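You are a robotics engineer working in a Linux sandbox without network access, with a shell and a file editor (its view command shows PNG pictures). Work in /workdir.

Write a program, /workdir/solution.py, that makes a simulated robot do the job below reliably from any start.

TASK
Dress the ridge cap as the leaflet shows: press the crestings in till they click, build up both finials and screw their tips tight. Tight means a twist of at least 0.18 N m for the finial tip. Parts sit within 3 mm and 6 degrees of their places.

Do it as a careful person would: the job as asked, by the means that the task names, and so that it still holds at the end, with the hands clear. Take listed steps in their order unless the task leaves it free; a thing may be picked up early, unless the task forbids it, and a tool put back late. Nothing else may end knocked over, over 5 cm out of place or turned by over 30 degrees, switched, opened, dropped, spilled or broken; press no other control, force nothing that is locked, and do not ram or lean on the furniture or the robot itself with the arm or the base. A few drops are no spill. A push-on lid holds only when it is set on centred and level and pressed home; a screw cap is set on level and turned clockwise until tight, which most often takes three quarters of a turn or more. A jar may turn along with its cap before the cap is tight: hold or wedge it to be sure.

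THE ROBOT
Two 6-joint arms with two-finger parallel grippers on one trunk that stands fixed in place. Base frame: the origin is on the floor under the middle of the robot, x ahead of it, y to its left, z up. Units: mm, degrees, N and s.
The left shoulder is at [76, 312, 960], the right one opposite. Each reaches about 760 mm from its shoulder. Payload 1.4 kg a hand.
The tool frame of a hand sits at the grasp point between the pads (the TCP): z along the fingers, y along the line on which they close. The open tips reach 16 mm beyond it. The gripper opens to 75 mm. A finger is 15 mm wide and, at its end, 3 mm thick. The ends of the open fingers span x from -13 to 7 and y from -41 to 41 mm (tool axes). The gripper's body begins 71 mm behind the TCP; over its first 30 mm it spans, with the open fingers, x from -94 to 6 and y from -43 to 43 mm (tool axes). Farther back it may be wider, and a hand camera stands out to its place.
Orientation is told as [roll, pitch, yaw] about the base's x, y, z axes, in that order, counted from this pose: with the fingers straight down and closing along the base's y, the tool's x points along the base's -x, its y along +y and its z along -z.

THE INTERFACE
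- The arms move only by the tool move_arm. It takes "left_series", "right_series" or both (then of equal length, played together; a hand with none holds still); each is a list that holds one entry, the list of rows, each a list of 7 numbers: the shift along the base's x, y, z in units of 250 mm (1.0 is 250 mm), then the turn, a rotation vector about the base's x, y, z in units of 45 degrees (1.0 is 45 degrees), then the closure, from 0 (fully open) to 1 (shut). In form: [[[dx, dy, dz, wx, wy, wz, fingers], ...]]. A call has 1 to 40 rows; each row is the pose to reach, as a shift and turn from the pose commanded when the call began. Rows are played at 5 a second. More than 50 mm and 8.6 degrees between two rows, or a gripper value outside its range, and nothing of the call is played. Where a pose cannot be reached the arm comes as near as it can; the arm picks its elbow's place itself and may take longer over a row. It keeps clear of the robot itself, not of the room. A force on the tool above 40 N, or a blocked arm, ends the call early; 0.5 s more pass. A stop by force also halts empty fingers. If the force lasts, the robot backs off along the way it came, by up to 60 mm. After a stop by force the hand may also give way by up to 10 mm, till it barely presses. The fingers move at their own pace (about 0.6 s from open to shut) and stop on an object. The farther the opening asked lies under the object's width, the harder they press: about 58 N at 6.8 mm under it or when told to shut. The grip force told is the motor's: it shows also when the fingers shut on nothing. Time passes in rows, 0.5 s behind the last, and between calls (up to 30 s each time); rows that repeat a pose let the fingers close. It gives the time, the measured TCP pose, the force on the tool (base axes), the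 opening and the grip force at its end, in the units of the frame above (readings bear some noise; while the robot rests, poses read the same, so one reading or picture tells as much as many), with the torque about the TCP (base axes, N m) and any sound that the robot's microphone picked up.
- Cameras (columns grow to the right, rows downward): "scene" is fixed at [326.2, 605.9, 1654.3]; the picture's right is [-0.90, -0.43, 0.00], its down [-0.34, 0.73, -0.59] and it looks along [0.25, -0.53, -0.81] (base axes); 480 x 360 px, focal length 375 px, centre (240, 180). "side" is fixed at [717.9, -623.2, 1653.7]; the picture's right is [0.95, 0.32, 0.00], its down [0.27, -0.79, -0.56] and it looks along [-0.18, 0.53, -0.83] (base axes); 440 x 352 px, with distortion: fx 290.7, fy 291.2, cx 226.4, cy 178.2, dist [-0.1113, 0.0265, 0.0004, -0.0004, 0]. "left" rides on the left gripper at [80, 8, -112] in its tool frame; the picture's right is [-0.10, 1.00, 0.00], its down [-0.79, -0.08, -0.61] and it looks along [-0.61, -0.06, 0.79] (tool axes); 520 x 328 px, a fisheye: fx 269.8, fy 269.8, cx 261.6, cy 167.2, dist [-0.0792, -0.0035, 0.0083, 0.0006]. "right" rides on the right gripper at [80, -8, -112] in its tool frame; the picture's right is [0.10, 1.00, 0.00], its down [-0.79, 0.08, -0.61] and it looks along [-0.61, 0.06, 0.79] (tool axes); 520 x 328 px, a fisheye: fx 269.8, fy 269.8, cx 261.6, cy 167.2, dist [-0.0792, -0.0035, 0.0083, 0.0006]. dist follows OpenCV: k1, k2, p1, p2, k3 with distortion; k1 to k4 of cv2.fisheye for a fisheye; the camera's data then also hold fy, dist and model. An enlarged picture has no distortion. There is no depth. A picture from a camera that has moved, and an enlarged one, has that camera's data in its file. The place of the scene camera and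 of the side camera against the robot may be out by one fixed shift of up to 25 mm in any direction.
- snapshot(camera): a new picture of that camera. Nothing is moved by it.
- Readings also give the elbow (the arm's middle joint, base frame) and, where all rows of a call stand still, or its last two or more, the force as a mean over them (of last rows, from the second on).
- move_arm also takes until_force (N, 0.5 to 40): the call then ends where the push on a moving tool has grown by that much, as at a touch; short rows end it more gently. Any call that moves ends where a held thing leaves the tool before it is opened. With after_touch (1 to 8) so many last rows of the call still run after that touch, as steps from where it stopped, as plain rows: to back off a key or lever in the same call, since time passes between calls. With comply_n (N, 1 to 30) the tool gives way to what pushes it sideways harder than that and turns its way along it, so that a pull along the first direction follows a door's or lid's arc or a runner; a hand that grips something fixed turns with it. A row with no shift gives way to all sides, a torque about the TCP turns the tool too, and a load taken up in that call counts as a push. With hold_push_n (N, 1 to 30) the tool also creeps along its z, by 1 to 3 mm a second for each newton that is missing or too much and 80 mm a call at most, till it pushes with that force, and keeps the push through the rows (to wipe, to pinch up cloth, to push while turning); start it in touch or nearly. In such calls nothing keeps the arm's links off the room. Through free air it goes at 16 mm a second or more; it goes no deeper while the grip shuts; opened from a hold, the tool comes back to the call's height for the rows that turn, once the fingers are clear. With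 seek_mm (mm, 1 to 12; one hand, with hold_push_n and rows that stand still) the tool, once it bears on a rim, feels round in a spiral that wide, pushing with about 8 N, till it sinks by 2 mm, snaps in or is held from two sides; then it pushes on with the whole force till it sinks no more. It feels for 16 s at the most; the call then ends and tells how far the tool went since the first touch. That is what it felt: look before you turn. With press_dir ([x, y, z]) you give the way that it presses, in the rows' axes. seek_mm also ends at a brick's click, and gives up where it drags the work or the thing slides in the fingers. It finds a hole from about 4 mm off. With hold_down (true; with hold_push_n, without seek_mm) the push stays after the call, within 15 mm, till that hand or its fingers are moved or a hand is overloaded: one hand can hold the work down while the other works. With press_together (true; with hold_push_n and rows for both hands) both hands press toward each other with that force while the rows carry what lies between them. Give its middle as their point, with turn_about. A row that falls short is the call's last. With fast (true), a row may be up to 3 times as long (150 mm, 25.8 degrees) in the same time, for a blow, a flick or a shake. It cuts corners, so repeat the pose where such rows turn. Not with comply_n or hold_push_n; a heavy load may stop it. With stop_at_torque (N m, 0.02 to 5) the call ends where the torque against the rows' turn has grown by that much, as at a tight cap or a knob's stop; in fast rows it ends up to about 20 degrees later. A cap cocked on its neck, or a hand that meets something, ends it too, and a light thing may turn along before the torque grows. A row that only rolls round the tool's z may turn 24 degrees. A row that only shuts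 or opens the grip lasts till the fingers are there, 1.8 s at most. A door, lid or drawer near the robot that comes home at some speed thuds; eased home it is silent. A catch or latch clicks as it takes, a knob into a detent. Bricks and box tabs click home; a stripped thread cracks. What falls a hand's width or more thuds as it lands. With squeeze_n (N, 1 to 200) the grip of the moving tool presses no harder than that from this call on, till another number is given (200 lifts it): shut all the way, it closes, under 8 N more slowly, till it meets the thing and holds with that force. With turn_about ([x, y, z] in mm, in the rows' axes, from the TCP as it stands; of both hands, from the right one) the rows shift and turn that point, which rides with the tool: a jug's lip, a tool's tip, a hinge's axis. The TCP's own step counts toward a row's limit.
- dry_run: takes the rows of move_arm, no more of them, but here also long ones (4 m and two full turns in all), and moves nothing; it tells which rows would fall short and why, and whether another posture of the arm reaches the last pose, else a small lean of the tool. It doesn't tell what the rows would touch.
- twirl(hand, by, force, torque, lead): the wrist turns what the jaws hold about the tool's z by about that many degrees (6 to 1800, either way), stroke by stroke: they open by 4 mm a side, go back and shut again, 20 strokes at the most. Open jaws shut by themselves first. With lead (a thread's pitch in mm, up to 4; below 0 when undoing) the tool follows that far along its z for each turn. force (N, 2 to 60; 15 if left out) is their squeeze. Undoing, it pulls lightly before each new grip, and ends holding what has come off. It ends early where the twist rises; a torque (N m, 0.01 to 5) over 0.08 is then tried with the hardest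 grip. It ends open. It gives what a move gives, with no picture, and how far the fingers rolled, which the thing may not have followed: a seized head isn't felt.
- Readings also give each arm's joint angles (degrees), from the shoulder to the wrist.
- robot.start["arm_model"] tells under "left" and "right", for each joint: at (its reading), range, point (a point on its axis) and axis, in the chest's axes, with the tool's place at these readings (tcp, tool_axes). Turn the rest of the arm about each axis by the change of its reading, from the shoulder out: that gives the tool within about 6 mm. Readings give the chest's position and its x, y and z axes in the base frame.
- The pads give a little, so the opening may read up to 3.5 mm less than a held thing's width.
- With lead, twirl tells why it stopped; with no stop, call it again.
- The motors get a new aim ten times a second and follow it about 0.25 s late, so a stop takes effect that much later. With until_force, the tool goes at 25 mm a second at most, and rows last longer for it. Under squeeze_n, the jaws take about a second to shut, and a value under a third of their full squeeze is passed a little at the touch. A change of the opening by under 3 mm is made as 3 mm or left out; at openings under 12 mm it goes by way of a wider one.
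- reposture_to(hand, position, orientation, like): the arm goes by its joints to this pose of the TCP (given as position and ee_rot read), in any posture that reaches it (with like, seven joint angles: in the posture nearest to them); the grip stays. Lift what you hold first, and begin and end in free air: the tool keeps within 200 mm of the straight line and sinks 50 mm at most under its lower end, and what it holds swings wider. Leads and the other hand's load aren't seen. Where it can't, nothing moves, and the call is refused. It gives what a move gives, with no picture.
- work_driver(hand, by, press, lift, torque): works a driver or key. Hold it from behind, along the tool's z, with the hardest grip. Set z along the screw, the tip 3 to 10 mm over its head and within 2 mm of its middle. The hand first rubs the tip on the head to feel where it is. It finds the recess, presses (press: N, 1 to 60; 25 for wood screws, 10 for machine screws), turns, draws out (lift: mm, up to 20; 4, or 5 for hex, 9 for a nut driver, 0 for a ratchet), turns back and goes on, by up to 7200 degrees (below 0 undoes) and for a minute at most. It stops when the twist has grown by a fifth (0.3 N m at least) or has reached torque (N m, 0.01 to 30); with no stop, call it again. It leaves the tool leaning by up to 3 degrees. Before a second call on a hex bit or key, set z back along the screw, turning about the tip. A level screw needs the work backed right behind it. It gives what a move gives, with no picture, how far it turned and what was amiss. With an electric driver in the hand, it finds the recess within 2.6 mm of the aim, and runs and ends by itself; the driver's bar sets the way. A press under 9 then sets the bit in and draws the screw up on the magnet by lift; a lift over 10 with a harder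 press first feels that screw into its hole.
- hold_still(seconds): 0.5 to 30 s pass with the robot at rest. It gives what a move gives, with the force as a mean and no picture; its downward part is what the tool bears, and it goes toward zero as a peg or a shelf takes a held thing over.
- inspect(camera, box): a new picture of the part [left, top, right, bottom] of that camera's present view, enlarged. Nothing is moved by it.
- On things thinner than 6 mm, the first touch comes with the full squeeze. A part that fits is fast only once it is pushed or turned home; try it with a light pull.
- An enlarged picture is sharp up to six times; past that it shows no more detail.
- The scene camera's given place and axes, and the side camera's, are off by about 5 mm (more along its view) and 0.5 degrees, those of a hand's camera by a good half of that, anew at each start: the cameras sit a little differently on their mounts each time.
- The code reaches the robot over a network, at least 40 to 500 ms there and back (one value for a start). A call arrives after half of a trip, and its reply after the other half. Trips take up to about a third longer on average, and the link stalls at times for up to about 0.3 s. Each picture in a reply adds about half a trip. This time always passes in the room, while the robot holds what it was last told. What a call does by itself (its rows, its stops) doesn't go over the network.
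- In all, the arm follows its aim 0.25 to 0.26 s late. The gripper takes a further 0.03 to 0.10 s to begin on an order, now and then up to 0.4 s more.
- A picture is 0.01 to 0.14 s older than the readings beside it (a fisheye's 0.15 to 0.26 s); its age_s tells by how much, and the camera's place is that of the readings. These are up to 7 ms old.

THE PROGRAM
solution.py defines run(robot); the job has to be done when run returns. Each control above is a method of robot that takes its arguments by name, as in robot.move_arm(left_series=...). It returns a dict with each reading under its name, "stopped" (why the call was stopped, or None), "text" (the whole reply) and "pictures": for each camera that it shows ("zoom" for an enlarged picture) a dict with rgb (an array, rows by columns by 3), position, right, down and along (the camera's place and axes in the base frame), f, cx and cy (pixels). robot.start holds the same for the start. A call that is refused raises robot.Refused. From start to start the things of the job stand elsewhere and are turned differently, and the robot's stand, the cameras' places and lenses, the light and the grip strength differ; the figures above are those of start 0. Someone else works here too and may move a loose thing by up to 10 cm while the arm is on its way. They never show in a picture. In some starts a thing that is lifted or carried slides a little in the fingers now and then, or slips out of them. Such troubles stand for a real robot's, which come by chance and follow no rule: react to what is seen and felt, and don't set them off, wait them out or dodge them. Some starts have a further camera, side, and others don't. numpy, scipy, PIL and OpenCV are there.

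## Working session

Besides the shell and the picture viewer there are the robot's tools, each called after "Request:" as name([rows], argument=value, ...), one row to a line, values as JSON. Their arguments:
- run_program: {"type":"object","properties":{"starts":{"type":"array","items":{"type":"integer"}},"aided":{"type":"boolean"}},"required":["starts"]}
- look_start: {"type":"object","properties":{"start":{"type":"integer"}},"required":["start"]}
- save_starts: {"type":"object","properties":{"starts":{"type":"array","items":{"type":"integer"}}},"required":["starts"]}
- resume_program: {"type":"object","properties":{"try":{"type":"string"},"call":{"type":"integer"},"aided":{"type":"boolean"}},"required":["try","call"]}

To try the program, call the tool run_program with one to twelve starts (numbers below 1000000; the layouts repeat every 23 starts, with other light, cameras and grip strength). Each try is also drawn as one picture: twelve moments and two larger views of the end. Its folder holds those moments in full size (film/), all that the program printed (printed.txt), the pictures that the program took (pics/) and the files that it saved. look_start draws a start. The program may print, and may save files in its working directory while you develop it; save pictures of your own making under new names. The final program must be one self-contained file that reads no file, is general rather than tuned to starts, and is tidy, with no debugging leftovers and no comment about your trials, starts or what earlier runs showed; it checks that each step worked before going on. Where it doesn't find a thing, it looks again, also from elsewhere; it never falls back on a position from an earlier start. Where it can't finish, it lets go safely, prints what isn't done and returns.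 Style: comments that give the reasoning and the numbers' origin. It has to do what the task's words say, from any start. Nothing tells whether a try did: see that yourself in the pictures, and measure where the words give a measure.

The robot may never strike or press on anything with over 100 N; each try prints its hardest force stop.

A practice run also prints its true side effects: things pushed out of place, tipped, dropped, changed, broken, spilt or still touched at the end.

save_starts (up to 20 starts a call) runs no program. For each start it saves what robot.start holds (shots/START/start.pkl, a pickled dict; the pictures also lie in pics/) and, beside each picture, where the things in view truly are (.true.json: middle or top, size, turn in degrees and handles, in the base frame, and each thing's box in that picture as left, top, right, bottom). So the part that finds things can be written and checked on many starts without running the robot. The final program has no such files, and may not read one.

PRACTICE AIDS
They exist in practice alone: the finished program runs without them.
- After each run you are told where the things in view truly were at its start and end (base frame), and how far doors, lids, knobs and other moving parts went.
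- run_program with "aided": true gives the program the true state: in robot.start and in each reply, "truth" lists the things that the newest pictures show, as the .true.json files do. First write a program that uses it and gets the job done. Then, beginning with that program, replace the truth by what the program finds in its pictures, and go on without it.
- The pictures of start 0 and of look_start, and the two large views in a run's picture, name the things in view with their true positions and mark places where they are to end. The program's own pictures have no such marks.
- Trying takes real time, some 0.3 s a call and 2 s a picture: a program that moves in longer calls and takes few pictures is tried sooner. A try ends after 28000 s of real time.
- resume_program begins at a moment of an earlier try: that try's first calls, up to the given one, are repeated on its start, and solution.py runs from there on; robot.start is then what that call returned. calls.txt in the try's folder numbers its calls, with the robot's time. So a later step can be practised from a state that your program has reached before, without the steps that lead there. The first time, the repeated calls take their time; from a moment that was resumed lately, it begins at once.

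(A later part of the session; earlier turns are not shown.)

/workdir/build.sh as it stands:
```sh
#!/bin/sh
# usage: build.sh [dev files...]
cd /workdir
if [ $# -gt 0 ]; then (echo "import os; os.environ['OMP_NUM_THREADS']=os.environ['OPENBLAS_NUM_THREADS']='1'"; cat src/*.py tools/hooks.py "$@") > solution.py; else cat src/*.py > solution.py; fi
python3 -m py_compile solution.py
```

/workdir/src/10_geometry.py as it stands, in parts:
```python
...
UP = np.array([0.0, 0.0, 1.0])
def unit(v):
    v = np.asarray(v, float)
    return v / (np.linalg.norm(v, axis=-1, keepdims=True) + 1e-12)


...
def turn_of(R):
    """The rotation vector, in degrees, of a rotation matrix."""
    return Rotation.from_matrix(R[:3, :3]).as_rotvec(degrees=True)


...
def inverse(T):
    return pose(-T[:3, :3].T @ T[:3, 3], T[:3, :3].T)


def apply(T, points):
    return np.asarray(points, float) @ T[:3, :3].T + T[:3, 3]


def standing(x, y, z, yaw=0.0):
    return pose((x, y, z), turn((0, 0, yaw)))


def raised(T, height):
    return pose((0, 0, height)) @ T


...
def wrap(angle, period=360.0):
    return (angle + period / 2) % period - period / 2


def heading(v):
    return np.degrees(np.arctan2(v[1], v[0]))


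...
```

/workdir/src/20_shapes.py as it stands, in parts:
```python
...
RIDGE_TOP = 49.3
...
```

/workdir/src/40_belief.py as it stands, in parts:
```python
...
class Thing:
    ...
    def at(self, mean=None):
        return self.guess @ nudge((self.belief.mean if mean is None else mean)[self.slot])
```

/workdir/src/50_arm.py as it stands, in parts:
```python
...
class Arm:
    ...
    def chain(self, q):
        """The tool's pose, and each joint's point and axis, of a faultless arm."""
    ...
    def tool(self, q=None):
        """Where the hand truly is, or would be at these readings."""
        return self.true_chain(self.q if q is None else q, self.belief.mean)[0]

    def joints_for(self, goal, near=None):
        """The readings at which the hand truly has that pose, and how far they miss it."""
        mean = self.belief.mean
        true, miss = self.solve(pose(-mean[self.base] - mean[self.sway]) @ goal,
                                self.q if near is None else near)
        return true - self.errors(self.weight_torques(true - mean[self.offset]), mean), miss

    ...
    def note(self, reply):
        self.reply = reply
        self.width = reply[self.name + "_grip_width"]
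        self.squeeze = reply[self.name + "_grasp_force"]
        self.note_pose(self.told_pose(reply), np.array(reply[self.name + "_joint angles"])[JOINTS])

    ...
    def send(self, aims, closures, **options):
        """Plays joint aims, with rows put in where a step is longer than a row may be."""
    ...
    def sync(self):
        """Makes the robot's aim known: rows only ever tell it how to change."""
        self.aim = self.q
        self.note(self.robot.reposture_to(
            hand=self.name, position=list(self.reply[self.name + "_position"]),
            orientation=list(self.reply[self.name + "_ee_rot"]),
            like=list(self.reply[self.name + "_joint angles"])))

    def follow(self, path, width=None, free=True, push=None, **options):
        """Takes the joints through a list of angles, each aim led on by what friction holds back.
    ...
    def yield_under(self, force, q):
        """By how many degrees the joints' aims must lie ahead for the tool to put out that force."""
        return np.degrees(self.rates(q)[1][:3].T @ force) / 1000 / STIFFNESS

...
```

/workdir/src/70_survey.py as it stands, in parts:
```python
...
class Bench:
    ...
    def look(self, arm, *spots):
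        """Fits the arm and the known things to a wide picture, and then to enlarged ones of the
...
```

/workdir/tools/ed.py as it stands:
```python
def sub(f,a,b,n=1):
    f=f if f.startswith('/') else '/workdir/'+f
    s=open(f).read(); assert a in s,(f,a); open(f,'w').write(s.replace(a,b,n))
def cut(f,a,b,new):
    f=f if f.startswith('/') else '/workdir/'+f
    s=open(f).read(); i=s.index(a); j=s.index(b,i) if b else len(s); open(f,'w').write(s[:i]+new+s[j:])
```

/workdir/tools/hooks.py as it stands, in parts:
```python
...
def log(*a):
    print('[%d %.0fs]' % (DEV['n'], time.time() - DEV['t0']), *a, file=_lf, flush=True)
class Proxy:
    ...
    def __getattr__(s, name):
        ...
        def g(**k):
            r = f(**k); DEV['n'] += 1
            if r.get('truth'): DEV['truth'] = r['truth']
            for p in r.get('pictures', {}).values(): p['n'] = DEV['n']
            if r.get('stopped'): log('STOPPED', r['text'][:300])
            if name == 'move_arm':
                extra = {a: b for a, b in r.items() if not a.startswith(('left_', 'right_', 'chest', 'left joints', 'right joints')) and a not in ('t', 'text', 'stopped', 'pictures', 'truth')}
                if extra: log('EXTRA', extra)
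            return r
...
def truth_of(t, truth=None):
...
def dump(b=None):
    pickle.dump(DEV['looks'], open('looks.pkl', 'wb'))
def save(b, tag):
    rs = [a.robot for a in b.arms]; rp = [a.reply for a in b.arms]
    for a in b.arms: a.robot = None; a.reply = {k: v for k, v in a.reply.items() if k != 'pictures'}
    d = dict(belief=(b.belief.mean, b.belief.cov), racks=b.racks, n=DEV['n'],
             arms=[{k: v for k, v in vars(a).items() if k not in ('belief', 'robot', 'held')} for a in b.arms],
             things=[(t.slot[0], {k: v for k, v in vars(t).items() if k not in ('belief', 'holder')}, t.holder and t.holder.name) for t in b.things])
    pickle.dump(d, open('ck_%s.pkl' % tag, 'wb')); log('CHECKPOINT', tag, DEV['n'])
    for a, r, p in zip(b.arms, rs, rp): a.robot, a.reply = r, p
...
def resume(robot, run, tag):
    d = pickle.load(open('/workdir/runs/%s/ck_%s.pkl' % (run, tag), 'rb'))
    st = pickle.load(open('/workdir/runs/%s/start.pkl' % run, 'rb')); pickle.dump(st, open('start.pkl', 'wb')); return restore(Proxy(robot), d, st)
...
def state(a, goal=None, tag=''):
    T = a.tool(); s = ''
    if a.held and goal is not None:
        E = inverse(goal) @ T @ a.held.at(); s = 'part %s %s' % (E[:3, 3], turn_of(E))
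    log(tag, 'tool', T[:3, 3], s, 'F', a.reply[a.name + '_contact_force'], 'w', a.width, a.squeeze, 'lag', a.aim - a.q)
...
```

```bash
cd /workdir && grep -l "hold_push\|until_force" runs/*/solution.py | head; for r in runs/00[3-9]_start0 runs/01[0-7]_start0; do echo $r $(grep -c . $r/printed.txt) $(grep -il "block" $r/printed.txt $r/log.txt 2>/dev/null); done; cat tools/e2.py tools/e3.py | cut -c1-220
```

```text
runs/007_start0/solution.py
runs/003_start0 53
runs/004_start0 31
runs/005_start0 56
runs/006_start0 48
runs/007_start0 77
runs/008_start0 1
runs/009_start0 0
runs/010_start0 1
runs/011_start0 1
runs/012_start0 0
runs/013_start0 0
runs/014_start0 0
runs/015_start0 0
runs/016_start0 11
runs/017_start0 11
def run(robot):
    d=Dev(robot); h='right'; K=Kin(robot.start,h)
    r=d.go(h,[620,-330,960],[0,-50,0],g=0.5)
    qc,e=K.ik(d.cmd[h][0],d.cmd[h][1],np.array(r[h+'_joint angles'])[J]); out=[]
    def step(dq,n=1,hold=1):
        nonlocal qc
        p0,Ra=K.fk(qc); rows=[]
        for k in range(1,n+1):
            p,R=K.fk(qc+dq*k/n); rows.append(list((p-p0)/250)+list(Rot.from_matrix(R@Ra.T).as_rotvec(degrees=True)/45)+[0.5])
        t=time.time(); r=robot.move_arm(right_series=[rows+[rows[-1]]*hold]); qc=qc+dq
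        out.append(dict(qc=qc.copy(),q=np.array(r[h+'_joint angles'])[J],p=r[h+'_position'],e=r[h+'_ee_rot'],n=n,hold=hold,t=r['t'],dt=time.time()-t,F=r[h+'_contact_force'],T=r[h+'_ft_torque']))
    s=np.array([1,-1,1,1,1,1.])
    step(2*s,3)
    for i in range(20): step(0.1*s)
    for i in range(10): step(0.25*s)
    step(-1.5*s,2)
    for i in range(30): step(-0.1*s)
    for i in range(8): step(-0.25*s)
    for a in (3.5,-3.5,4,-4,3,-3,2.5,-2.5,5,-5,3.5,-3.5):
        step(a*s,3); step(0*s,1,3)
    for a in (3.5,-3.5,3.5,-3.5): step(a*s,10)
    for a in (4,0.5,0.5,0.5,0.5,-4,-.5,-.5,-.5,-.5,-1,-1): step(a*s,3 if abs(a)>1 else 1)
    pickle.dump(out,open('fr.pkl','wb'))
import builtins
def run(robot):
    d=Dev(robot); P=builtins.print; builtins_print=P
    globals()['print']=lambda *a,**k: None
    for h,s in (('right',-1),('left',1)):
        d.go(h,[560,s*500,950],[0,-15,s*20],g=0)
        for g in (0,0.35,0.6,0.85,1):
            d.go(h,g=g,hold=6); c=d.snap(h,'fing')['pictures'][h]
            d.zoom(h,[130,80,390,327],'fing')
            st=d.last; R=rpy2R(st[h+'_ee_rot']); w=st[h+'_grip_width']
            for m in ((1,-1) if g<0.5 else (0,)):
                look(d,h,c,np.array(st[h+'_position'])+R@[0,m*w/2,0],24 if m else 30,'fing')
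    # side views of the right hand from the fixed scene camera
    c=robot.start['pictures']['scene']
    d.go('left',[300,520,1000],[0,0,0],g=0)
    for e in ([0,-50,20],[35,-50,0],[-40,-50,20]):
        d.go('right',[560,-250,1050],e,g=0); st=d.last; R=rpy2R(st['right_ee_rot'])
        look(d,'scene',c,np.array(st['right_position'])+R@[-10,0,-70],130,'hand')
        look(d,'scene',c,np.array(st['right_position'])+R@[-25,0,-25],70,'hand')
    d.save()
```

```bash
cd /workdir && sed -n '/^def run/,$p' runs/007_start0/solution.py | cut -c1-200; cut -c1-210 runs/007_start0/printed.txt | head -50
```

```text
def run(robot):
    d=Dev(robot); h='right'; K=Kin(robot.start,h)
    d.go(h,[640,-560,900],[0,-45,-20],g=1)
    d.go(h,[600,-560,790],[0,-45,-20],g=1)
    def show(r):
        q,e=K.ik(np.array(r[h+'_position']),rpy2R(r[h+'_ee_rot']),np.array(r[h+'_joint angles'])[J]); qc,e=K.ik(d.cmd[h][0],d.cmd[h][1],q)
        p,R,P,A=K.fk(q,True); tau=np.cross(A,p-P)@np.array(r.get(h+'_mean force',r[h+'_contact_force']))/1000+A@np.array(r[h+'_ft_torque'])
        print('    dq',(qc-q).round(2),'tau',tau.round(2))
    for z in (770,760,750,740,730,720,700,680,660,640,680,720,760,790):
        show(d.go(h,[600,-560,z],step=10,hold=4))
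    r=robot.move_arm(right_series=[[[0,0,-k*5/250,0,0,0,1] for k in range(1,20)]],until_force=5); print(r['text'])
    r=robot.move_arm(right_series=[[[0,0,0,0,0,0,1]]*4]); print(r[h+'_position'],r[h+'_contact_force'])
    r=robot.move_arm(right_series=[[[0,0,0,0,0,0,1]]*20],hold_push_n=20,press_dir=[0,0,-1]); print(r['text'])
    r=robot.move_arm(right_series=[[[0,0,0,0,0,0,1]]*4]); print(r[h+'_position'],r[h+'_contact_force'])
    r=robot.move_arm(right_series=[[[0,0,.16,0,0,0,1]]*4]); print(r[h+'_position'],r[h+'_ee_rot'],r[h+'_contact_force'])
    d.save()
 right cmd [ 640. -560.  900.] [0, -45, -20] -> [633.1, -563.2, 901.5] [-0.3, -44.2, -19.3] F [-3.7, 1.2, -0.7] T [0.01, 0.02, 0.03] w 0.0 44.2 q [-25.4, 57.6, 0.0, 45.5, 32.9, 86.1, -4.3] t 3.0 stop None [] 2.
 right cmd [ 600. -560.  790.] [0, -45, -20] -> [599.4, -557.7, 775.7] [-0.1, -43.2, -20.2] F [3.4, -0.2, -1.1] T [0.03, 0.03, -0.03] w 0.0 44.7 q [-26.3, 57.9, 0.0, 74.0, 5.1, 85.9, -4.5] t 4.7 stop None [] 1.
 right cmd [ 600. -560.  770.]  -> [604.2, -560.3, 776.7] [-0.4, -45.1, -20.0] F [1.1, -0.4, 1.3] T [0.0, 0.05, 0.01] w 0.0 44.2 q [-26.4, 58.1, 0.0, 74.6, 2.4, 85.9, -4.5] t 6.7 stop None [] 1.0
    dq [-0.3   0.06  1.55 -1.46 -0.6  -0.23] tau [ 0.01 -0.31 -0.45 -0.25  0.01 -0.02]
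 right cmd [ 600. -560.  760.]  -> [607.6, -562.1, 778.9] [-0.6, -46.2, -19.9] F [0.1, 0.1, 1.0] T [0.02, 0.05, -0.02] w 0.0 44.6 q [-26.4, 58.1, 0.0, 74.7, 1.1, 85.9, -4.5] t 8.4 stop None [] 1.2
    dq [-0.3   1.27  1.59 -1.61 -0.65 -0.25] tau [ 0.07 -0.64 -0.48 -0.19 -0.01  0.02]
 right cmd [ 600. -560.  750.]  -> [607.1, -562.2, 768.5] [-0.6, -46.2, -19.9] F [1.1, 0.2, 0.2] T [0.02, 0.04, -0.01] w 0.0 44.1 q [-26.4, 59.3, 0.0, 75.0, -0.3, 85.9, -4.5] t 10.1 stop None [] 1.0
    dq [-0.27  1.4   1.26 -1.4  -0.62 -0.22] tau [ 0.06 -0.66 -0.52 -0.22 -0.02  0.01]
 right cmd [ 600. -560.  740.]  -> [607.4, -562.4, 759.9] [-0.6, -46.2, -20.0] F [0.7, 0.6, 1.1] T [0.02, 0.04, -0.02] w 0.0 44.6 q [-26.4, 60.4, 0.0, 75.0, -1.5, 85.9, -4.5] t 11.8 stop None [] 1.0
    dq [-0.28  1.59  1.25 -1.57 -0.7  -0.3 ] tau [ 0.09 -0.59 -0.31 -0.09 -0.02  0.03]
 right cmd [ 600. -560.  730.]  -> [607.5, -562.4, 758.6] [-0.5, -46.3, -20.0] F [-5.2, 3.2, 7.4] T [0.04, 0.08, -0.05] w 0.0 44.6 q [-26.4, 60.6, 0.0, 75.0, -1.7, 85.9, -4.5] t 13.5 stop None [] 1.3
    dq [-0.25  2.84  0.93 -2.42 -0.57 -0.29] tau [-0.16 -2.59 -0.61  0.1   0.01  0.05]
 right cmd [ 600. -560.  720.]  -> [607.3, -562.5, 757.7] [-0.5, -46.3, -20.0] F [-8.7, 4.2, 11.0] T [0.05, 0.11, -0.01] w 0.0 44.3 q [-26.4, 60.7, 0.0, 75.0, -1.9, 85.8, -4.5] t 15.2 stop None [] 1.2
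    dq [-0.23  4.2   0.55 -3.4  -0.56 -0.27] tau [-0.15 -4.45 -0.83  0.32 -0.05  0.03]
 right cmd [ 600. -560.  700.]  -> [607.7, -561.7, 755.7] [0.3, -46.4, -20.1] F [-19.2, 9.2, 21.6] T [0.03, 0.14, -0.01] w 0.0 44.8 q [-26.6, 61.0, 0.0, 75.0, -2.1, 85.0, -4.5] t 17.1 stop None [] 1.3
    dq [-0.09  6.94 -0.4  -5.16  0.28 -0.25] tau [-0.54 -8.14 -0.62  1.15 -0.09  0.05]
 right cmd [ 600. -560.  680.]  -> [611.5, -561.3, 760.3] [1.8, -46.5, -20.5] F [2.2, -0.6, -0.6] T [0.02, 0.02, 0.02] w 0.0 0.1 q [-26.7, 61.1, 0.0, 73.5, -0.8, 83.7, -4.3] t 18.5 stop stopped in row 4 (right 
    dq [ 0.09 10.   -0.3  -8.31  1.62 -0.39] tau [ -0.19 -12.02  -1.41   1.39  -0.47   0.14]
 right cmd [ 600. -560.  660.]  -> [613.8, -563.0, 758.9] [1.5, -47.4, -20.4] F [-4.7, 1.9, 5.2] T [0.06, 0.07, 0.01] w 0.0 0.1 q [-26.8, 61.6, 0.0, 73.6, -2.2, 83.8, -4.3] t 20.4 stop None [] 1.1
    dq [ 0.1  12.96 -2.24 -8.42  1.47 -0.4 ] tau [-0.26 -2.13 -0.47  0.11 -0.03  0.02]
 right cmd [ 600. -560.  640.]  -> [614.0, -563.0, 757.0] [1.5, -47.4, -20.4] F [-14.1, 5.9, 14.4] T [0.06, 0.14, 0.0] w 0.0 0.1 q [-26.8, 61.8, 0.0, 73.6, -2.5, 83.8, -4.3] t 22.3 stop None [] 1.1
    dq [ 0.09 16.21 -4.39 -9.52  1.46 -0.4 ] tau [-0.31 -5.42 -0.41  0.79 -0.14  0.06]
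 right cmd [ 600. -560.  680.]  -> [614.2, -562.8, 760.5] [1.5, -47.4, -20.4] F [1.2, -0.7, 3.3] T [0.02, 0.04, 0.0] w 0.0 0.0 q [-26.7, 61.4, 0.0, 73.6, -2.1, 83.8, -4.3] t 24.6 stop None [] 1.5
    dq [ 0.06  9.75 -0.34 -7.1   1.44 -0.42] tau [-0.06 -2.22 -1.41 -0.57 -0.02  0.  ]
 right cmd [ 600. -560.  720.]  -> [609.0, -560.3, 781.3] [1.8, -45.9, -20.6] F [2.4, -2.4, -1.5] T [0.03, -0.06, 0.01] w 0.0 0.1 q [-26.8, 58.2, 0.0, 73.7, 2.6, 83.8, -4.3] t 26.9 stop None [] 1.4
    dq [ 0.08  6.69  1.94 -7.84  1.5  -0.42] tau [-0.2   0.14 -0.57 -0.48  0.05 -0.  ]
 right cmd [ 600. -560.  760.]  -> [601.1, -556.6, 807.4] [2.1, -43.8, -20.8] F [-0.3, -0.3, -1.7] T [-0.01, -0.03, 0.01] w 0.0 0.0 q [-26.8, 54.4, 0.0, 73.2, 8.8, 83.8, -4.3] t 29.2 stop None [] 1.4
    dq [ 0.11  4.87  3.23 -9.42  1.52 -0.39] tau [ 0.14  0.75  0.53  0.21 -0.04  0.  ]
 right cmd [ 600. -560.  790.]  -> [603.6, -558.0, 838.6] [2.0, -44.1, -20.8] F [-0.5, -0.7, -0.9] T [0.01, -0.06, 0.0] w 0.0 0.0 q [-26.8, 52.1, 0.0, 70.3, 13.9, 83.8, -4.3] t 31.3 stop None [] 1.3
    dq [  0.1    3.61   5.63 -10.25   1.44  -0.42] tau [-0.05  0.63  0.37  0.09  0.    0.01]
t: 35.9
left_position: [251.0, 476.1, 965.3]
left_ee_rot: [0.3, 0.8, 0.9]
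left_contact_force: [0.7, -0.6, 0.1]
left_ft_torque: [0.0, 0.02, 0.01]
left_grip_width: 74.9
left_grasp_force: 0.1
left_joint angles: [-36.6, 5.3, 0.0, 102.5, 72.7, 90.7, -35.7]
left_elbow: [96.0, 325.9, 1223.2]
right_position: [613.6, -562.8, 788.7]
right_ee_rot: [1.5, -47.3, -20.4]
right_contact_force: [0.1, 0.1, 2.3]
right_ft_torque: [0.03, 0.03, 0.01]
right_grip_width: 0.0
right_grasp_force: 0.0
right_joint angles: [-26.8, 57.8, 0.0, 73.6, 1.6, 83.8, -4.3]
right_elbow: [277.2, -410.2, 1101.1]
right joints allow a turn about the tool's z of: [120.0, -110.0]
chest position: [-0.0, -0.2, 959.8]
chest axes: [[1.0, 0.0, 0.0], [0.0, 1.0, 0.0], [0.0, 0.0, 1.0]]
```

```bash
cd /workdir && tail -27 runs/007_start0/printed.txt | grep -v "^left\|^chest" | cut -c1-400; grep -n "stopped in row" runs/007_start0/printed.txt | cut -c150-600
```

```text
stops so far: 1, the hardest at 42 N
[614.0, -563.2, 788.6] [-0.3, -0.2, 1.8]
t: 42.1
right_position: [613.2, -562.7, 756.0]
right_ee_rot: [1.6, -46.9, -20.4]
right_contact_force: [-20.3, 9.0, 20.9]
right_mean force: [-11.99, 5.12, 12.99]
right_ft_torque: [0.04, 0.16, -0.02]
right_grip_width: 0.0
right_grasp_force: 0.0
right_joint angles: [-26.8, 62.0, 0.0, 73.3, -1.8, 83.8, -4.4]
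right_elbow: [285.9, -414.1, 1084.2]
right joints allow a turn about the tool's z of: [120.0, -110.0]
stops so far: 1, the hardest at 42 N
[613.2, -562.7, 756.0] [-19.2, 8.3, 21.6]
[613.5, -562.4, 759.6] [1.7, -46.9, -20.4] [-2.2, 1.3, 7.8]
.0, 73.5, -0.8, 83.7, -4.3] t 18.5 stop stopped in row 4 (right hand): the force on the tool passed its limit at 42 N (the readings are from after the stop); the commanded pose is now the measured one [] 0.9
```

```bash
cd /workdir && PYTHONPATH=tools python3 - <<'E'
from ed import *
sub('tools/hooks.py',"""            if r.get('stopped'): log('STOPPED', r['text'][:300])\n""","")
sub('tools/hooks.py',"""if name == 'move_arm':""","""if name not in ('snapshot', 'inspect'):""")
sub('tools/hooks.py',"""'pictures', 'truth')}""","""'pictures', 'truth', 'stops so far')}""")
E
cat > tools/x6.py <<'E'
def run(robot):
  try:
    b = resume(robot, '020_start0', 'pressed'); arm = b.arms[1]; part = arm.held
    s = 1 if (b.ridge.at() @ standing(25, 0, 0))[1, 3] < b.ridge.at()[1, 3] else -1
    yaw = 0 if abs(wrap(heading((arm.tool() @ part.at())[:3, 0]) - heading(b.ridge.at()[:3, 0]))) < 90 else 180
    goal = lambda: b.ridge.at() @ standing(s * 25, 0, RIDGE_TOP, yaw)
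    hand = lambda h: raised(goal(), h) @ inverse(part.at())
    q = arm.joints_for(hand(1))[0]
    for f in np.arange(2, 32, 1.0):
        aim = q + arm.yield_under(-f * UP, q)
        A = arm.chain(aim)[0]
        arm.send([aim] * 2, [1, 1]); B = arm.chain(arm.q)[0]
        state(arm, goal(), 'f%d' % f); log('      err %.0f mm %.1f deg' % (np.linalg.norm(A[:3, 3] - B[:3, 3]), np.linalg.norm(turn_of(A @ inverse(B)))), truth_of(part)[1]['foot_top_z'])
        if arm.reply['stopped']: break
    arm.follow([q], free=False)
    b.look(arm, (apply(goal(), (0, 0, 8)), 35)); state(arm, goal(), 'look'); log(truth_of(part)); save(b, 'pressed')
  finally: dump()
E
./build.sh tools/x6.py
```

```text
(no output)
```

Request:
resume_program(try="020_start0", call=106, aided=true)

```text
start 0: the program ran to its end; ended at 124 s after 13 calls; force stops 0; side effects: ridge lily1 is still touched; picture: runs/021_start0/film.png
truly, at the start (base frame, mm): end hood middle [773.0, 346.0, 767.0], turned 68.0 degrees; weather washer middle [454.0, 254.0, 744.0], turned 76.0 degrees; finial pedestal middle [571.0, 234.0, 758.0], turned 84.0 degrees; finial globe middle [560.0, 321.0, 762.0], turned 56.0 degrees; finial collar middle [453.0, 318.0, 746.0], turned 77.0 degrees; end hood middle [676.0, -370.0, 767.0], turned -94.0 degrees; weather washer middle [650.0, -468.0, 744.0], turned -98.0 degrees; finial pedestal middle [459.0, -441.0, 758.0], turned -117.0 degrees; finial globe middle [574.0, -339.0, 762.0], turned -76.0 degrees; finial collar middle [494.0, -323.0, 746.0], turned -77.0 degrees; lily cresting middle [527.0, 68.0, 793.0], turned -97.0 degrees; clover cresting middle [518.0, -4.0, 783.0], turned -97.0 degrees; ring cresting middle [536.0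, 139.0, 774.0], turned -97.0 degrees; finial tip middle [538.0, 441.0, 779.0], turned -117.0 degrees; lily cresting middle [514.0, -238.0, 793.0], turned -99.0 degrees; clover cresting middle [537.0, -96.0, 783.0], turned -99.0 degrees
truly, at the end (base frame, mm): end hood middle [773.0, 346.0, 767.0], turned 68.0 degrees; weather washer middle [454.0, 254.0, 744.0], turned 76.0 degrees; finial pedestal middle [571.0, 234.0, 758.0], turned 84.0 degrees; finial globe middle [560.0, 321.0, 762.0], turned 56.0 degrees; finial collar middle [453.0, 318.0, 746.0], turned 77.0 degrees; end hood middle [676.0, -370.0, 767.0], turned -94.0 degrees; weather washer middle [650.0, -468.0, 744.0], turned -98.0 degrees; finial pedestal middle [459.0, -441.0, 758.0], turned -117.0 degrees; finial globe middle [574.0, -339.0, 762.0], turned -76.0 degrees; finial collar middle [494.0, -323.0, 746.0], turned -77.0 degrees; lily cresting middle [527.0, 68.0, 793.0], turned -97.0 degrees; clover cresting middle [518.0, -4.0, 783.0], turned -97.0 degrees; ring cresting middle [536.0, 139.0, 774.0], turned -97.0 degrees; finial tip middle [538.0, 441.0, 779.0], turned -117.0 degrees; lily cresting middle [670.0, -75.0, 827.0], turned -90.0 degrees; clover cresting middle [537.0, -97.0, 783.0], turned -100.0 degrees
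```

```bash
cd /workdir && cat runs/021_start0/log.txt | cut -c1-260; cat runs/021_start0/printed.txt
```

```text
[107 20s] f2 tool [657.72 -71.1  857.99] part [-1.32 -0.37  2.01] [ 0.09 -0.06  0.01] F [-0.8, -0.8, 1.5] w 20.9 58.2 lag [ 0.18  1.    0.74  1.45 -0.14  0.08]
[107 20s]       err 22 mm 3.2 deg [779.0, 874.0]
[108 21s] f3 tool [657.51 -71.   857.5 ] part [-1.22 -0.04  1.51] [ 0.2  -0.05  0.01] F [-0.8, 0.0, 3.4] w 20.9 57.9 lag [ 0.17  1.4   1.11  2.19 -0.29  0.05]
[108 21s]       err 32 mm 4.7 deg [779.0, 874.0]
[109 23s] f4 tool [657.01 -70.7  857.31] part [-0.91  0.46  1.32] [ 0.19 -0.06  0.11] F [-1.0, -0.8, 3.6] w 20.9 57.5 lag [ 0.14  1.97  1.14  3.21 -0.41  0.1 ]
[109 23s]       err 42 mm 6.3 deg [779.0, 874.0]
[110 24s] f5 tool [656.6  -69.92 856.92] part [-0.12  0.98  0.92] [ 0.3  -0.05  0.11] F [-0.1, 0.0, 4.1] w 20.9 58.1 lag [ 0.05  2.34  1.6   3.88 -0.62  0.02]
[110 24s]       err 52 mm 7.8 deg [779.0, 874.0]
[111 26s] f6 tool [656.4  -69.82 856.42] part [-0.09  1.17  0.42] [0.29 0.01 0.13] F [-0.7, 0.6, 5.6] w 20.9 58.2 lag [ 0.02  2.79  1.79  4.83 -0.84  0.06]
[111 26s]       err 61 mm 9.4 deg [779.0, 874.0]
[112 28s] f7 tool [656.49 -70.61 855.83] part [-0.82  1.21 -0.18] [ 0.4  -0.05  0.11] F [-0.3, 0.6, 6.8] w 20.9 58.2 lag [ 0.12  3.23  2.05  5.67 -0.89  0.05]
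[112 28s]       err 71 mm 11.0 deg [779.0, 874.0]
[113 29s] f8 tool [656.07 -69.92 855.24] part [-0.11  1.74 -0.78] [ 0.5  -0.05  0.21] F [-0.3, 0.1, 8.0] w 20.9 58.1 lag [ 0.07  3.63  2.39  6.44 -1.    0.05]
[113 29s]       err 81 mm 12.5 deg [779.0, 874.0]
[114 30s] f9 tool [656.07 -70.12 854.94] part [-0.31  1.74 -1.08] [ 0.5  -0.05  0.21] F [1.8, 1.0, 9.0] w 20.9 57.9 lag [ 0.09  4.09  2.61  7.38 -1.16  0.07]
[114 30s]       err 90 mm 14.1 deg [779.0, 874.0]
[115 32s] EXTRA {'stopped in row 2 (right hand)': 'the arm was blocked; the commanded pose is now the measured one'}
[115 32s] f10 tool [657.53 -70.2  858.58] part [-0.42 -0.31  2.61] [-0.   -0.06  0.02] F [-3.5, -0.9, 3.4] w 20.9 58.1 lag [0. 0. 0. 0. 0. 0.]
[115 32s]       err 104 mm 16.2 deg [779.0, 874.0]
[118 37s]   fit r [118] d [ 0.17 -0.45 -0.04] [-0.   -0.02 -0.05] ridge:0.91/205 hood:0.81/28 hood:1.00/14
[118 37s]   fit r [118] d [ 0. -0. -0.] [-0.  0.  0.] lily:0.62/226
[119 38s]   fit r [119] d [-0.   -0.08 -0.  ] [0.   0.03 0.01] ridge:0.72/121 lily:0.58/262
[119 38s] look tool [657.94 -69.75 858.52] part [ 0.1  -0.75  2.62] [ 0.09 -0.06  0.1 ] F [-0.6, 0.3, 3.1] w 20.9 57.9 lag [ 0.09  0.07 -0.08  0.04  0.09 -0.12]
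[119 38s] (array([-5.85,  5.4 , -1.97]), {'name': 'lily cresting', 'centre': [670.0, -75.0, 827.0], 'size': [48.0, 14.0, 94.0], 'yaw': -90.0, 'tilt': 0, 'foot_top_z': [779.0, 874.0]})
[119 38s] CHECKPOINT pressed 119
```

```bash
cd /workdir && cat > tools/x6.py <<'E'
def run(robot):
  try:
    b = resume(robot, '020_start0', 'pressed'); arm = b.arms[1]; part = arm.held
    s = 1 if (b.ridge.at() @ standing(25, 0, 0))[1, 3] < b.ridge.at()[1, 3] else -1
    yaw = 0 if abs(wrap(heading((arm.tool() @ part.at())[:3, 0]) - heading(b.ridge.at()[:3, 0]))) < 90 else 180
    goal = lambda: b.ridge.at() @ standing(s * 25, 0, RIDGE_TOP, yaw)
    hand = lambda h: raised(goal(), h) @ inverse(part.at())
    q = arm.joints_for(hand(1))[0]; log(q, arm.chain(q)[1], arm.chain(q)[0][:3, 3])
    arm.send([q + arm.yield_under(-f * UP, q) for f in (2, 4, 6, 6)], [1] * 4); state(arm, goal(), 'pre')
    for f in np.arange(8, 32, 2.0):
        aim = q + arm.yield_under(-f * UP, q)
        arm.send([aim] * 3, [1] * 3, hold_push_n=min(f, 30), press_dir=[0, 0, -1])
        state(arm, goal(), 'f%d' % f); log('      ', truth_of(part)[1]['foot_top_z'])
        if arm.reply['stopped'] or 'lick' in arm.sounds: break
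    arm.sync()
    b.look(arm, (apply(goal(), (0, 0, 8)), 35)); state(arm, goal(), 'look'); log(truth_of(part)); save(b, 'pressed')
  finally: dump()
E
./build.sh tools/x6.py
```

```text
(no output)
```

Request:
resume_program(try="020_start0", call=106, aided=true)

```text
start 0: the program ran to its end; ended at 118 s after 7 calls; force stops 0; side effects: ridge lily1 is still touched; picture: runs/022_start0/film.png
truly, at the start (base frame, mm): end hood middle [773.0, 346.0, 767.0], turned 68.0 degrees; weather washer middle [454.0, 254.0, 744.0], turned 76.0 degrees; finial pedestal middle [571.0, 234.0, 758.0], turned 84.0 degrees; finial globe middle [560.0, 321.0, 762.0], turned 56.0 degrees; finial collar middle [453.0, 318.0, 746.0], turned 77.0 degrees; end hood middle [676.0, -370.0, 767.0], turned -94.0 degrees; weather washer middle [650.0, -468.0, 744.0], turned -98.0 degrees; finial pedestal middle [459.0, -441.0, 758.0], turned -117.0 degrees; finial globe middle [574.0, -339.0, 762.0], turned -76.0 degrees; finial collar middle [494.0, -323.0, 746.0], turned -77.0 degrees; lily cresting middle [527.0, 68.0, 793.0], turned -97.0 degrees; clover cresting middle [518.0, -4.0, 783.0], turned -97.0 degrees; ring cresting middle [536.0, 139.0, 774.0], turned -97.0 degrees; finial tip middle [538.0, 441.0, 779.0], turned -117.0 degrees; lily cresting middle [514.0, -238.0, 793.0], turned -99.0 degrees; clover cresting middle [537.0, -96.0, 783.0], turned -99.0 degrees
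truly, at the end (base frame, mm): end hood middle [773.0, 346.0, 767.0], turned 68.0 degrees; weather washer middle [454.0, 254.0, 744.0], turned 76.0 degrees; finial pedestal middle [571.0, 234.0, 758.0], turned 84.0 degrees; finial globe middle [560.0, 321.0, 762.0], turned 56.0 degrees; finial collar middle [453.0, 318.0, 746.0], turned 77.0 degrees; end hood middle [676.0, -370.0, 767.0], turned -94.0 degrees; weather washer middle [650.0, -468.0, 744.0], turned -98.0 degrees; finial pedestal middle [459.0, -441.0, 758.0], turned -117.0 degrees; finial globe middle [574.0, -339.0, 762.0], turned -76.0 degrees; finial collar middle [494.0, -323.0, 746.0], turned -77.0 degrees; lily cresting middle [527.0, 68.0, 793.0], turned -97.0 degrees; clover cresting middle [518.0, -4.0, 783.0], turned -97.0 degrees; ring cresting middle [536.0, 139.0, 774.0], turned -97.0 degrees; finial tip middle [538.0, 441.0, 779.0], turned -117.0 degrees; lily cresting middle [670.0, -75.0, 827.0], turned -91.0 degrees; clover cresting middle [537.0, -97.0, 783.0], turned -100.0 degrees
```

```bash
cd /workdir && cat runs/022_start0/log.txt | cut -c1-260; cat runs/022_start0/printed.txt
```

```text
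[106 0s] [ 25.15  57.98  58.94  12.31 110.72  14.13] [[  59.94 -300.01  919.2 ]
 [  78.04 -291.54  960.1 ]
 [ 280.61 -196.43 1100.06]
 [ 502.96  -92.08 1042.7 ]
 [ 577.49  -57.21 1026.54]
 [ 583.36  -68.2   975.  ]] [662.87 -71.02 862.06]
[107 2s] pre tool [656.78 -71.11 856.33] part [-1.31  0.92  0.32] [ 0.39 -0.05  0.11] F [1.6, 1.5, 5.5] w 20.9 58.3 lag [ 0.18  2.79  1.83  4.73 -0.67  0.08]
[108 3s] f8 tool [656.48 -70.81 855.24] part [-1.02  1.34 -0.78] [ 0.5  -0.05  0.11] F [-0.9, -0.1, 8.2] w 20.9 57.9 lag [ 0.15  3.61  2.43  6.42 -1.01  0.04]
[108 3s]        [779.0, 874.0]
[109 5s] EXTRA {'stopped in row 3 (right hand)': 'the arm was blocked; the commanded pose is now the measured one'}
[109 5s] f10 tool [657.73 -70.5  858.48] part [-0.72 -0.5   2.51] [-0.01 -0.06  0.02] F [-3.5, -1.0, 4.0] w 20.9 57.9 lag [0. 0. 0. 0. 0. 0.]
[109 5s]        [779.0, 874.0]
[112 8s]   fit r [112] d [-0.37  0.64 -0.55] [-0.    0.06  0.13] ridge:0.91/207 hood:0.82/28 hood:1.00/14
[112 8s]   fit r [112] d [ 0. -0. -0.] [-0. -0.  0.] lily:0.62/226
[113 10s]   fit r [113] d [-0.01  0.1  -0.02] [-0.01  0.01 -0.01] ridge:0.73/124 lily:0.60/266
[113 10s] look tool [658.17 -70.22 858.46] part [-0.31 -0.98  2.5 ] [ 0.05 -0.07  0.08] F [-1.0, 0.1, 0.8] w 20.9 57.7 lag [ 0.12  0.11 -0.27  0.25  0.16 -0.04]
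[113 10s] (array([-5.65,  4.92, -2.09]), {'name': 'lily cresting', 'centre': [670.0, -75.0, 827.0], 'size': [48.0, 14.0, 94.0], 'yaw': -91.0, 'tilt': 0, 'foot_top_z': [779.0, 874.0]})
[113 10s] CHECKPOINT pressed 113
```

```bash
cd /workdir && cat > tools/x6.py <<'E'
def run(robot):
  try:
    b = resume(robot, '020_start0', 'pressed'); arm = b.arms[1]; part = arm.held
    s = 1 if (b.ridge.at() @ standing(25, 0, 0))[1, 3] < b.ridge.at()[1, 3] else -1
    yaw = 0 if abs(wrap(heading((arm.tool() @ part.at())[:3, 0]) - heading(b.ridge.at()[:3, 0]))) < 90 else 180
    goal = lambda: b.ridge.at() @ standing(s * 25, 0, RIDGE_TOP, yaw)
    hand = lambda h: raised(goal(), h) @ inverse(part.at())
    q = arm.joints_for(hand(1))[0]
    out = unit((arm.tool()[:3, 3] - arm.points[0]) * (1, 1, 0))
    for r in (0.3, 0.6, 0.9):
      for f in np.arange(6, 32, 2.0):
        aim = q + arm.yield_under(f * (r * out - UP), q)
        A = arm.chain(aim)[0]
        arm.send([aim] * 2, [1] * 2); B = arm.chain(arm.q)[0]
        state(arm, goal(), 'r%.1f f%d' % (r, f)); log('      err %.0f mm %.1f deg' % (np.linalg.norm(A[:3, 3] - B[:3, 3]), np.linalg.norm(turn_of(A @ inverse(B)))), truth_of(part)[1]['foot_top_z'], truth_of(part)[1]['tilt'])
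        if arm.reply['stopped'] or 'lick' in arm.sounds: break
      if 'lick' in arm.sounds: break
    arm.sync()
    b.look(arm, (apply(goal(), (0, 0, 8)), 35)); state(arm, goal(), 'look'); log(truth_of(part)); save(b, 'pressed')
  finally: dump()
E
./build.sh tools/x6.py
```

```text
(no output)
```

Request:
resume_program(try="020_start0", call=106, aided=true)

```text
start 0: the program ran to its end; ended at 143 s after 29 calls; force stops 0; side effects: ridge lily1 is still touched; picture: runs/023_start0/film.png
truly, at the start (base frame, mm): end hood middle [773.0, 346.0, 767.0], turned 68.0 degrees; weather washer middle [454.0, 254.0, 744.0], turned 76.0 degrees; finial pedestal middle [571.0, 234.0, 758.0], turned 84.0 degrees; finial globe middle [560.0, 321.0, 762.0], turned 56.0 degrees; finial collar middle [453.0, 318.0, 746.0], turned 77.0 degrees; end hood middle [676.0, -370.0, 767.0], turned -94.0 degrees; weather washer middle [650.0, -468.0, 744.0], turned -98.0 degrees; finial pedestal middle [459.0, -441.0, 758.0], turned -117.0 degrees; finial globe middle [574.0, -339.0, 762.0], turned -76.0 degrees; finial collar middle [494.0, -323.0, 746.0], turned -77.0 degrees; lily cresting middle [527.0, 68.0, 793.0], turned -97.0 degrees; clover cresting middle [518.0, -4.0, 783.0], turned -97.0 degrees; ring cresting middle [536.0, 139.0, 774.0], turned -97.0 degrees; finial tip middle [538.0, 441.0, 779.0], turned -117.0 degrees; lily cresting middle [514.0, -238.0, 793.0], turned -99.0 degrees; clover cresting middle [537.0, -96.0, 783.0], turned -99.0 degrees
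truly, at the end (base frame, mm): end hood middle [773.0, 346.0, 767.0], turned 68.0 degrees; weather washer middle [454.0, 254.0, 744.0], turned 76.0 degrees; finial pedestal middle [571.0, 234.0, 758.0], turned 84.0 degrees; finial globe middle [560.0, 321.0, 762.0], turned 56.0 degrees; finial collar middle [453.0, 318.0, 746.0], turned 77.0 degrees; end hood middle [676.0, -370.0, 767.0], turned -94.0 degrees; weather washer middle [650.0, -468.0, 744.0], turned -98.0 degrees; finial pedestal middle [459.0, -441.0, 758.0], turned -117.0 degrees; finial globe middle [574.0, -339.0, 762.0], turned -76.0 degrees; finial collar middle [494.0, -323.0, 746.0], turned -77.0 degrees; lily cresting middle [527.0, 68.0, 793.0], turned -97.0 degrees; clover cresting middle [518.0, -4.0, 783.0], turned -97.0 degrees; ring cresting middle [536.0, 139.0, 774.0], turned -97.0 degrees; finial tip middle [538.0, 441.0, 779.0], turned -117.0 degrees; lily cresting middle [671.0, -75.0, 825.0], turned -90.0 degrees; clover cresting middle [537.0, -97.0, 783.0], turned -100.0 degrees
```

```bash
cd /workdir && cat runs/023_start0/log.txt | cut -c1-260; cat runs/023_start0/printed.txt
```

```text
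[107 2s] r0.3 f6 tool [656.79 -70.41 856.62] part [-0.53  0.79  0.62] [ 0.3  -0.11  0.19] F [-0.1, 0.5, 4.3] w 20.9 58.3 lag [ 0.14  2.7   1.43  3.09 -0.9   0.25]
[107 2s]       err 52 mm 7.2 deg [779.0, 874.0] 0
[108 4s] r0.3 f8 tool [656.58 -70.71 855.64] part [-0.77  1.13 -0.37] [ 0.4  -0.17  0.17] F [-1.8, -0.5, 6.6] w 20.9 58.0 lag [ 0.18  3.55  1.82  4.24 -1.25  0.25]
[108 4s]       err 68 mm 9.6 deg [779.0, 874.0] 0
[109 5s] r0.3 f10 tool [656.36 -69.72 854.74] part [ 0.23  1.45 -1.28] [ 0.5  -0.17  0.27] F [-0.7, -0.2, 8.0] w 20.9 57.5 lag [ 0.1   4.25  2.5   5.23 -1.64  0.3 ]
[109 5s]       err 84 mm 12.0 deg [779.0, 874.0] 0
[110 7s] EXTRA {'stopped in row 2 (right hand)': 'the arm was blocked; the commanded pose is now the measured one'}
[110 7s] r0.3 f12 tool [657.73 -70.3  858.57] part [-0.43 -0.62  2.61] [-0.1  -0.12  0.1 ] F [-3.1, -0.7, 4.4] w 20.9 58.2 lag [0. 0. 0. 0. 0. 0.]
[110 7s]       err 105 mm 15.1 deg [779.0, 874.0] 0
[111 8s] r0.6 f6 tool [656.8  -68.92 856.9 ] part [1.11 0.54 0.92] [ 0.1  -0.24  0.25] F [-1.5, 0.2, 4.8] w 20.9 58.2 lag [ 0.02  2.59  1.02  1.57 -1.19  0.33]
[111 8s]       err 42 mm 5.2 deg [779.0, 874.0] 0
[112 10s] r0.6 f8 tool [656.59 -68.62 856.01] part [1.4  0.86 0.02] [ 0.2  -0.23  0.25] F [-2.2, 0.1, 6.9] w 20.9 58.0 lag [-0.01  3.31  1.48  2.   -1.7   0.4 ]
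[112 10s]       err 55 mm 6.9 deg [779.0, 874.0] 0
[113 11s] r0.6 f10 tool [656.58 -68.43 855.22] part [ 1.61  1.   -0.78] [ 0.3  -0.23  0.35] F [-5.2, -2.8, 9.3] w 20.9 57.9 lag [ 0.01  4.02  1.97  2.44 -2.11  0.56]
[113 11s]       err 68 mm 8.5 deg [779.0, 874.0] 0
[114 12s] r0.6 f12 tool [656.48 -68.52 854.62] part [ 1.58  1.1  -1.38] [ 0.31 -0.29  0.32] F [-5.2, -2.5, 10.9] w 20.9 57.2 lag [ 0.02  4.87  2.19  3.1  -2.6   0.63]
[114 12s]       err 82 mm 10.3 deg [779.0, 874.0] 0
[115 14s] r0.6 f14 tool [656.57 -68.43 854.03] part [ 1.67  1.13 -1.98] [ 0.41 -0.29  0.32] F [-5.3, -2.2, 13.6] w 20.9 57.9 lag [ 0.03  5.55  2.79  3.44 -3.09  0.72]
[115 14s]       err 95 mm 12.0 deg [779.0, 874.0] 1
[116 15s] r0.6 f16 tool [656.75 -67.84 852.95] part [ 2.2   1.17 -3.08] [ 0.61 -0.23  0.44] F [-7.9, -4.1, 14.7] w 20.9 58.2 lag [ 0.01  6.06  3.68  3.58 -3.52  0.88]
[116 15s]       err 108 mm 13.5 deg [779.0, 874.0] 1
[117 17s] EXTRA {'heard': 'snap'}
[117 17s] r0.6 f18 tool [657.05 -68.23 851.15] part [ 1.87  0.89 -4.88] [ 0.61 -0.29  0.42] F [-13.1, -6.4, 18.0] w 20.9 58.0 lag [ 0.07  6.75  3.92  4.39 -3.97  0.98]
[117 17s]       err 120 mm 15.3 deg [778.0, 873.0] 1
[118 18s] r0.6 f20 tool [656.84 -67.94 850.96] part [ 2.16  1.21 -5.08] [ 0.71 -0.28  0.42] F [-12.2, -4.2, 20.4] w 20.9 58.7 lag [ 0.05  7.51  4.45  4.71 -4.48  1.05]
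[118 18s]       err 133 mm 17.0 deg [778.0, 873.0] 1
[119 20s] r0.6 f22 tool [656.73 -68.24 849.97] part [ 1.86  1.44 -6.08] [ 0.81 -0.28  0.42] F [-10.3, -4.7, 22.1] w 20.9 57.9 lag [ 0.09  8.28  4.81  5.22 -4.95  1.16]
[119 20s]       err 146 mm 18.7 deg [778.0, 873.0] 1
[120 21s] EXTRA {'stopped in row 2 (right hand)': 'the arm was blocked; the commanded pose is now the measured one'}
[120 21s] r0.6 f24 tool [658.12 -69.61 856.48] part [ 0.32 -0.89  0.51] [ 0.   -0.18  0.07] F [-4.1, -0.5, 4.9] w 20.9 58.4 lag [0. 0. 0. 0. 0. 0.]
[120 21s]       err 166 mm 21.3 deg [778.0, 873.0] 1
[121 23s] r0.9 f6 tool [658.   -69.11 856.09] part [ 0.97 -0.65  0.11] [ 0.11 -0.3   0.23] F [-3.3, -1.3, 6.4] w 20.9 57.8 lag [ 0.11  2.12  1.16 -0.33 -1.37  0.48]
[121 23s]       err 32 mm 3.2 deg [778.0, 873.0] 1
[122 24s] r0.9 f8 tool [657.7  -68.12 855.29] part [ 1.96 -0.36 -0.69] [ 0.11 -0.29  0.23] F [-4.4, -2.4, 7.4] w 20.9 58.3 lag [ 0.    2.8   1.46 -0.37 -2.06  0.58]
[122 24s]       err 42 mm 4.3 deg [778.0, 873.0] 1
[123 26s] r0.9 f10 tool [657.5  -68.12 854.5 ] part [ 1.96 -0.16 -1.49] [ 0.11 -0.29  0.23] F [-5.5, -1.7, 9.9] w 20.9 58.0 lag [-0.    3.59  1.55 -0.28 -2.67  0.74]
[123 26s]       err 52 mm 5.4 deg [778.0, 873.0] 1
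[124 27s] r0.9 f12 tool [657.19 -67.53 853.81] part [ 2.63  0.27 -2.18] [ 0.21 -0.35  0.3 ] F [-6.9, -3.2, 10.7] w 20.9 58.3 lag [-0.03  4.31  1.87 -0.43 -3.18  0.87]
[124 27s]       err 62 mm 6.4 deg [778.0, 873.0] 1
[125 28s] r0.9 f14 tool [657.29 -67.53 853.31] part [ 2.63  0.17 -2.68] [ 0.21 -0.35  0.3 ] F [-8.4, -3.2, 12.3] w 20.9 58.5 lag [-0.02  5.04  2.15 -0.46 -3.78  1.04]
[125 28s]       err 73 mm 7.5 deg [778.0, 873.0] 1
[126 29s] r0.9 f16 tool [657.18 -67.33 852.81] part [ 2.91  0.28 -3.18] [ 0.21 -0.41  0.38] F [-10.4, -4.2, 15.3] w 20.9 58.4 lag [-0.02  5.84  2.29 -0.4  -4.29  1.22]
[126 29s]       err 83 mm 8.6 deg [778.0, 873.0] 1
[127 31s] r0.9 f18 tool [657.17 -67.33 851.92] part [ 2.9   0.41 -4.08] [ 0.31 -0.41  0.38] F [-12.0, -3.8, 16.8] w 20.9 58.6 lag [-0.    6.5   2.68 -0.57 -4.86  1.37]
[127 31s]       err 93 mm 9.6 deg [778.0, 873.0] 1
[128 32s] r0.9 f20 tool [657.27 -67.33 851.02] part [ 2.9   0.31 -4.98] [ 0.31 -0.41  0.38] F [-18.8, -7.3, 20.3] w 20.9 57.9 lag [ 0.01  7.2   2.92 -0.54 -5.46  1.54]
[128 32s]       err 103 mm 10.7 deg [778.0, 873.0] 1
[129 33s] r0.9 f22 tool [657.55 -68.13 850.64] part [ 2.1   0.27 -5.38] [ 0.51 -0.41  0.38] F [-20.2, -8.7, 22.4] w 20.9 58.5 lag [ 0.12  7.85  3.5  -0.98 -5.94  1.72]
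[129 33s]       err 113 mm 11.7 deg [778.0, 873.0] 1
[130 35s] r0.9 f24 tool [657.45 -67.73 850.14] part [ 2.5   0.37 -5.88] [ 0.51 -0.41  0.38] F [-19.2, -7.6, 23.9] w 20.9 57.7 lag [ 0.08  8.58  3.78 -1.03 -6.58  1.86]
[130 35s]       err 124 mm 12.8 deg [778.0, 873.0] 1
[131 36s] EXTRA {'stopped in row 2 (right hand)': 'the arm was blocked; the commanded pose is now the measured one'}
[131 36s] r0.9 f26 tool [658.41 -68.81 856.49] part [ 1.18 -1.07  0.5 ] [ 0.11 -0.23  0.15] F [-5.9, -1.0, 5.9] w 20.9 57.5 lag [0. 0. 0. 0. 0. 0.]
[131 36s]       err 141 mm 14.4 deg [778.0, 873.0] 1
[134 40s]   fit r [134] d [-0.37  0.17 -0.49] [-0.03  0.05  0.07] ridge:0.86/208 hood:0.76/27 hood:1.00/15
[134 40s]   fit r [134] d [ 0. -0. -0.] [-0.  0.  0.] lily:0.64/223
[135 41s]   fit r [135] d [-0.01 -0.03 -0.02] [-0.  0.  0.] ridge:0.71/121 lily:0.61/265
[135 41s] look tool [658.78 -69.92 856.88] part [-0.13 -1.16  1.12] [ 0.4  -0.06  0.04] F [-2.8, -1.9, 1.5] w 20.9 58.0 lag [ 0.13  0.05 -0.2   0.17  0.13 -0.06]
[135 41s] (array([-6.11,  5.23, -1.46]), {'name': 'lily cresting', 'centre': [671.0, -75.0, 825.0], 'size': [48.0, 14.0, 94.0], 'yaw': -90.0, 'tilt': 1, 'foot_top_z': [778.0, 873.0]})
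[135 41s] CHECKPOINT pressed 135
```

```bash
cd /workdir && cat > tools/x6.py <<'E'
def run(robot):
  try:
    b = resume(robot, '023_start0', 'pressed'); arm = b.arms[1]; part = arm.held
    q = arm.q.copy()
    out = unit((arm.tool()[:3, 3] - arm.points[0]) * (1, 1, 0))
    def ramp(tag, seq, **o):
      for rows in seq:
        aims = [q + arm.yield_under(f * (r * out - UP), q) for r, f in rows]
        A = arm.chain(aims[-1])[0]
        arm.send(aims + aims[-1:], [1] * (len(aims) + 1), **o); B = arm.chain(arm.q)[0]
        log(tag, rows[-1], 'err %.0f mm %.1f deg' % (np.linalg.norm(A[:3, 3] - B[:3, 3]), np.linalg.norm(turn_of(A @ inverse(B)))), 'F', arm.reply['right_contact_force'], 'lag', aims[-1] - arm.q, arm.reply['stopped'] or '')
        if arm.reply['stopped']: break
      arm.follow([q], free=False)
    ramp('a', [[(0.8, 8), (0.8, 14)], [(0.5, 16)], [(0.3, 16)], [(0.3, 19)], [(0.3, 22)], [(0.3, 25)], [(0.3, 28)]])
    ramp('b', [[(0, 8)], [(0, 11)], [(0, 14)], [(0, 18)], [(0, 22)], [(0, 26)], [(0, 30)]], fast=True)
    ramp('c', [[(0.6, f) for f in range(4, 31, 2)]])
    ramp('d', [[(0.6, f) for f in range(4, 31, 4)]], fast=True)
    r = robot.move_arm(right_series=[[[0, 0, 0, 0, 0, 0, 1]] * 20], hold_push_n=30, press_dir=[0, 0, -1]); log(r['right_contact_force'], r['stopped'], r['right_position'])
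    r = robot.move_arm(right_series=[[[0, 0, 0, 0, 0, 0, 1]] * 20], hold_push_n=30, press_dir=[0, 0, -1]); log(r['right_contact_force'], r['stopped'], r['right_position'])
    arm.note(r); arm.sync()
  finally: dump()
E
./build.sh tools/x6.py
```

```text
(no output)
```

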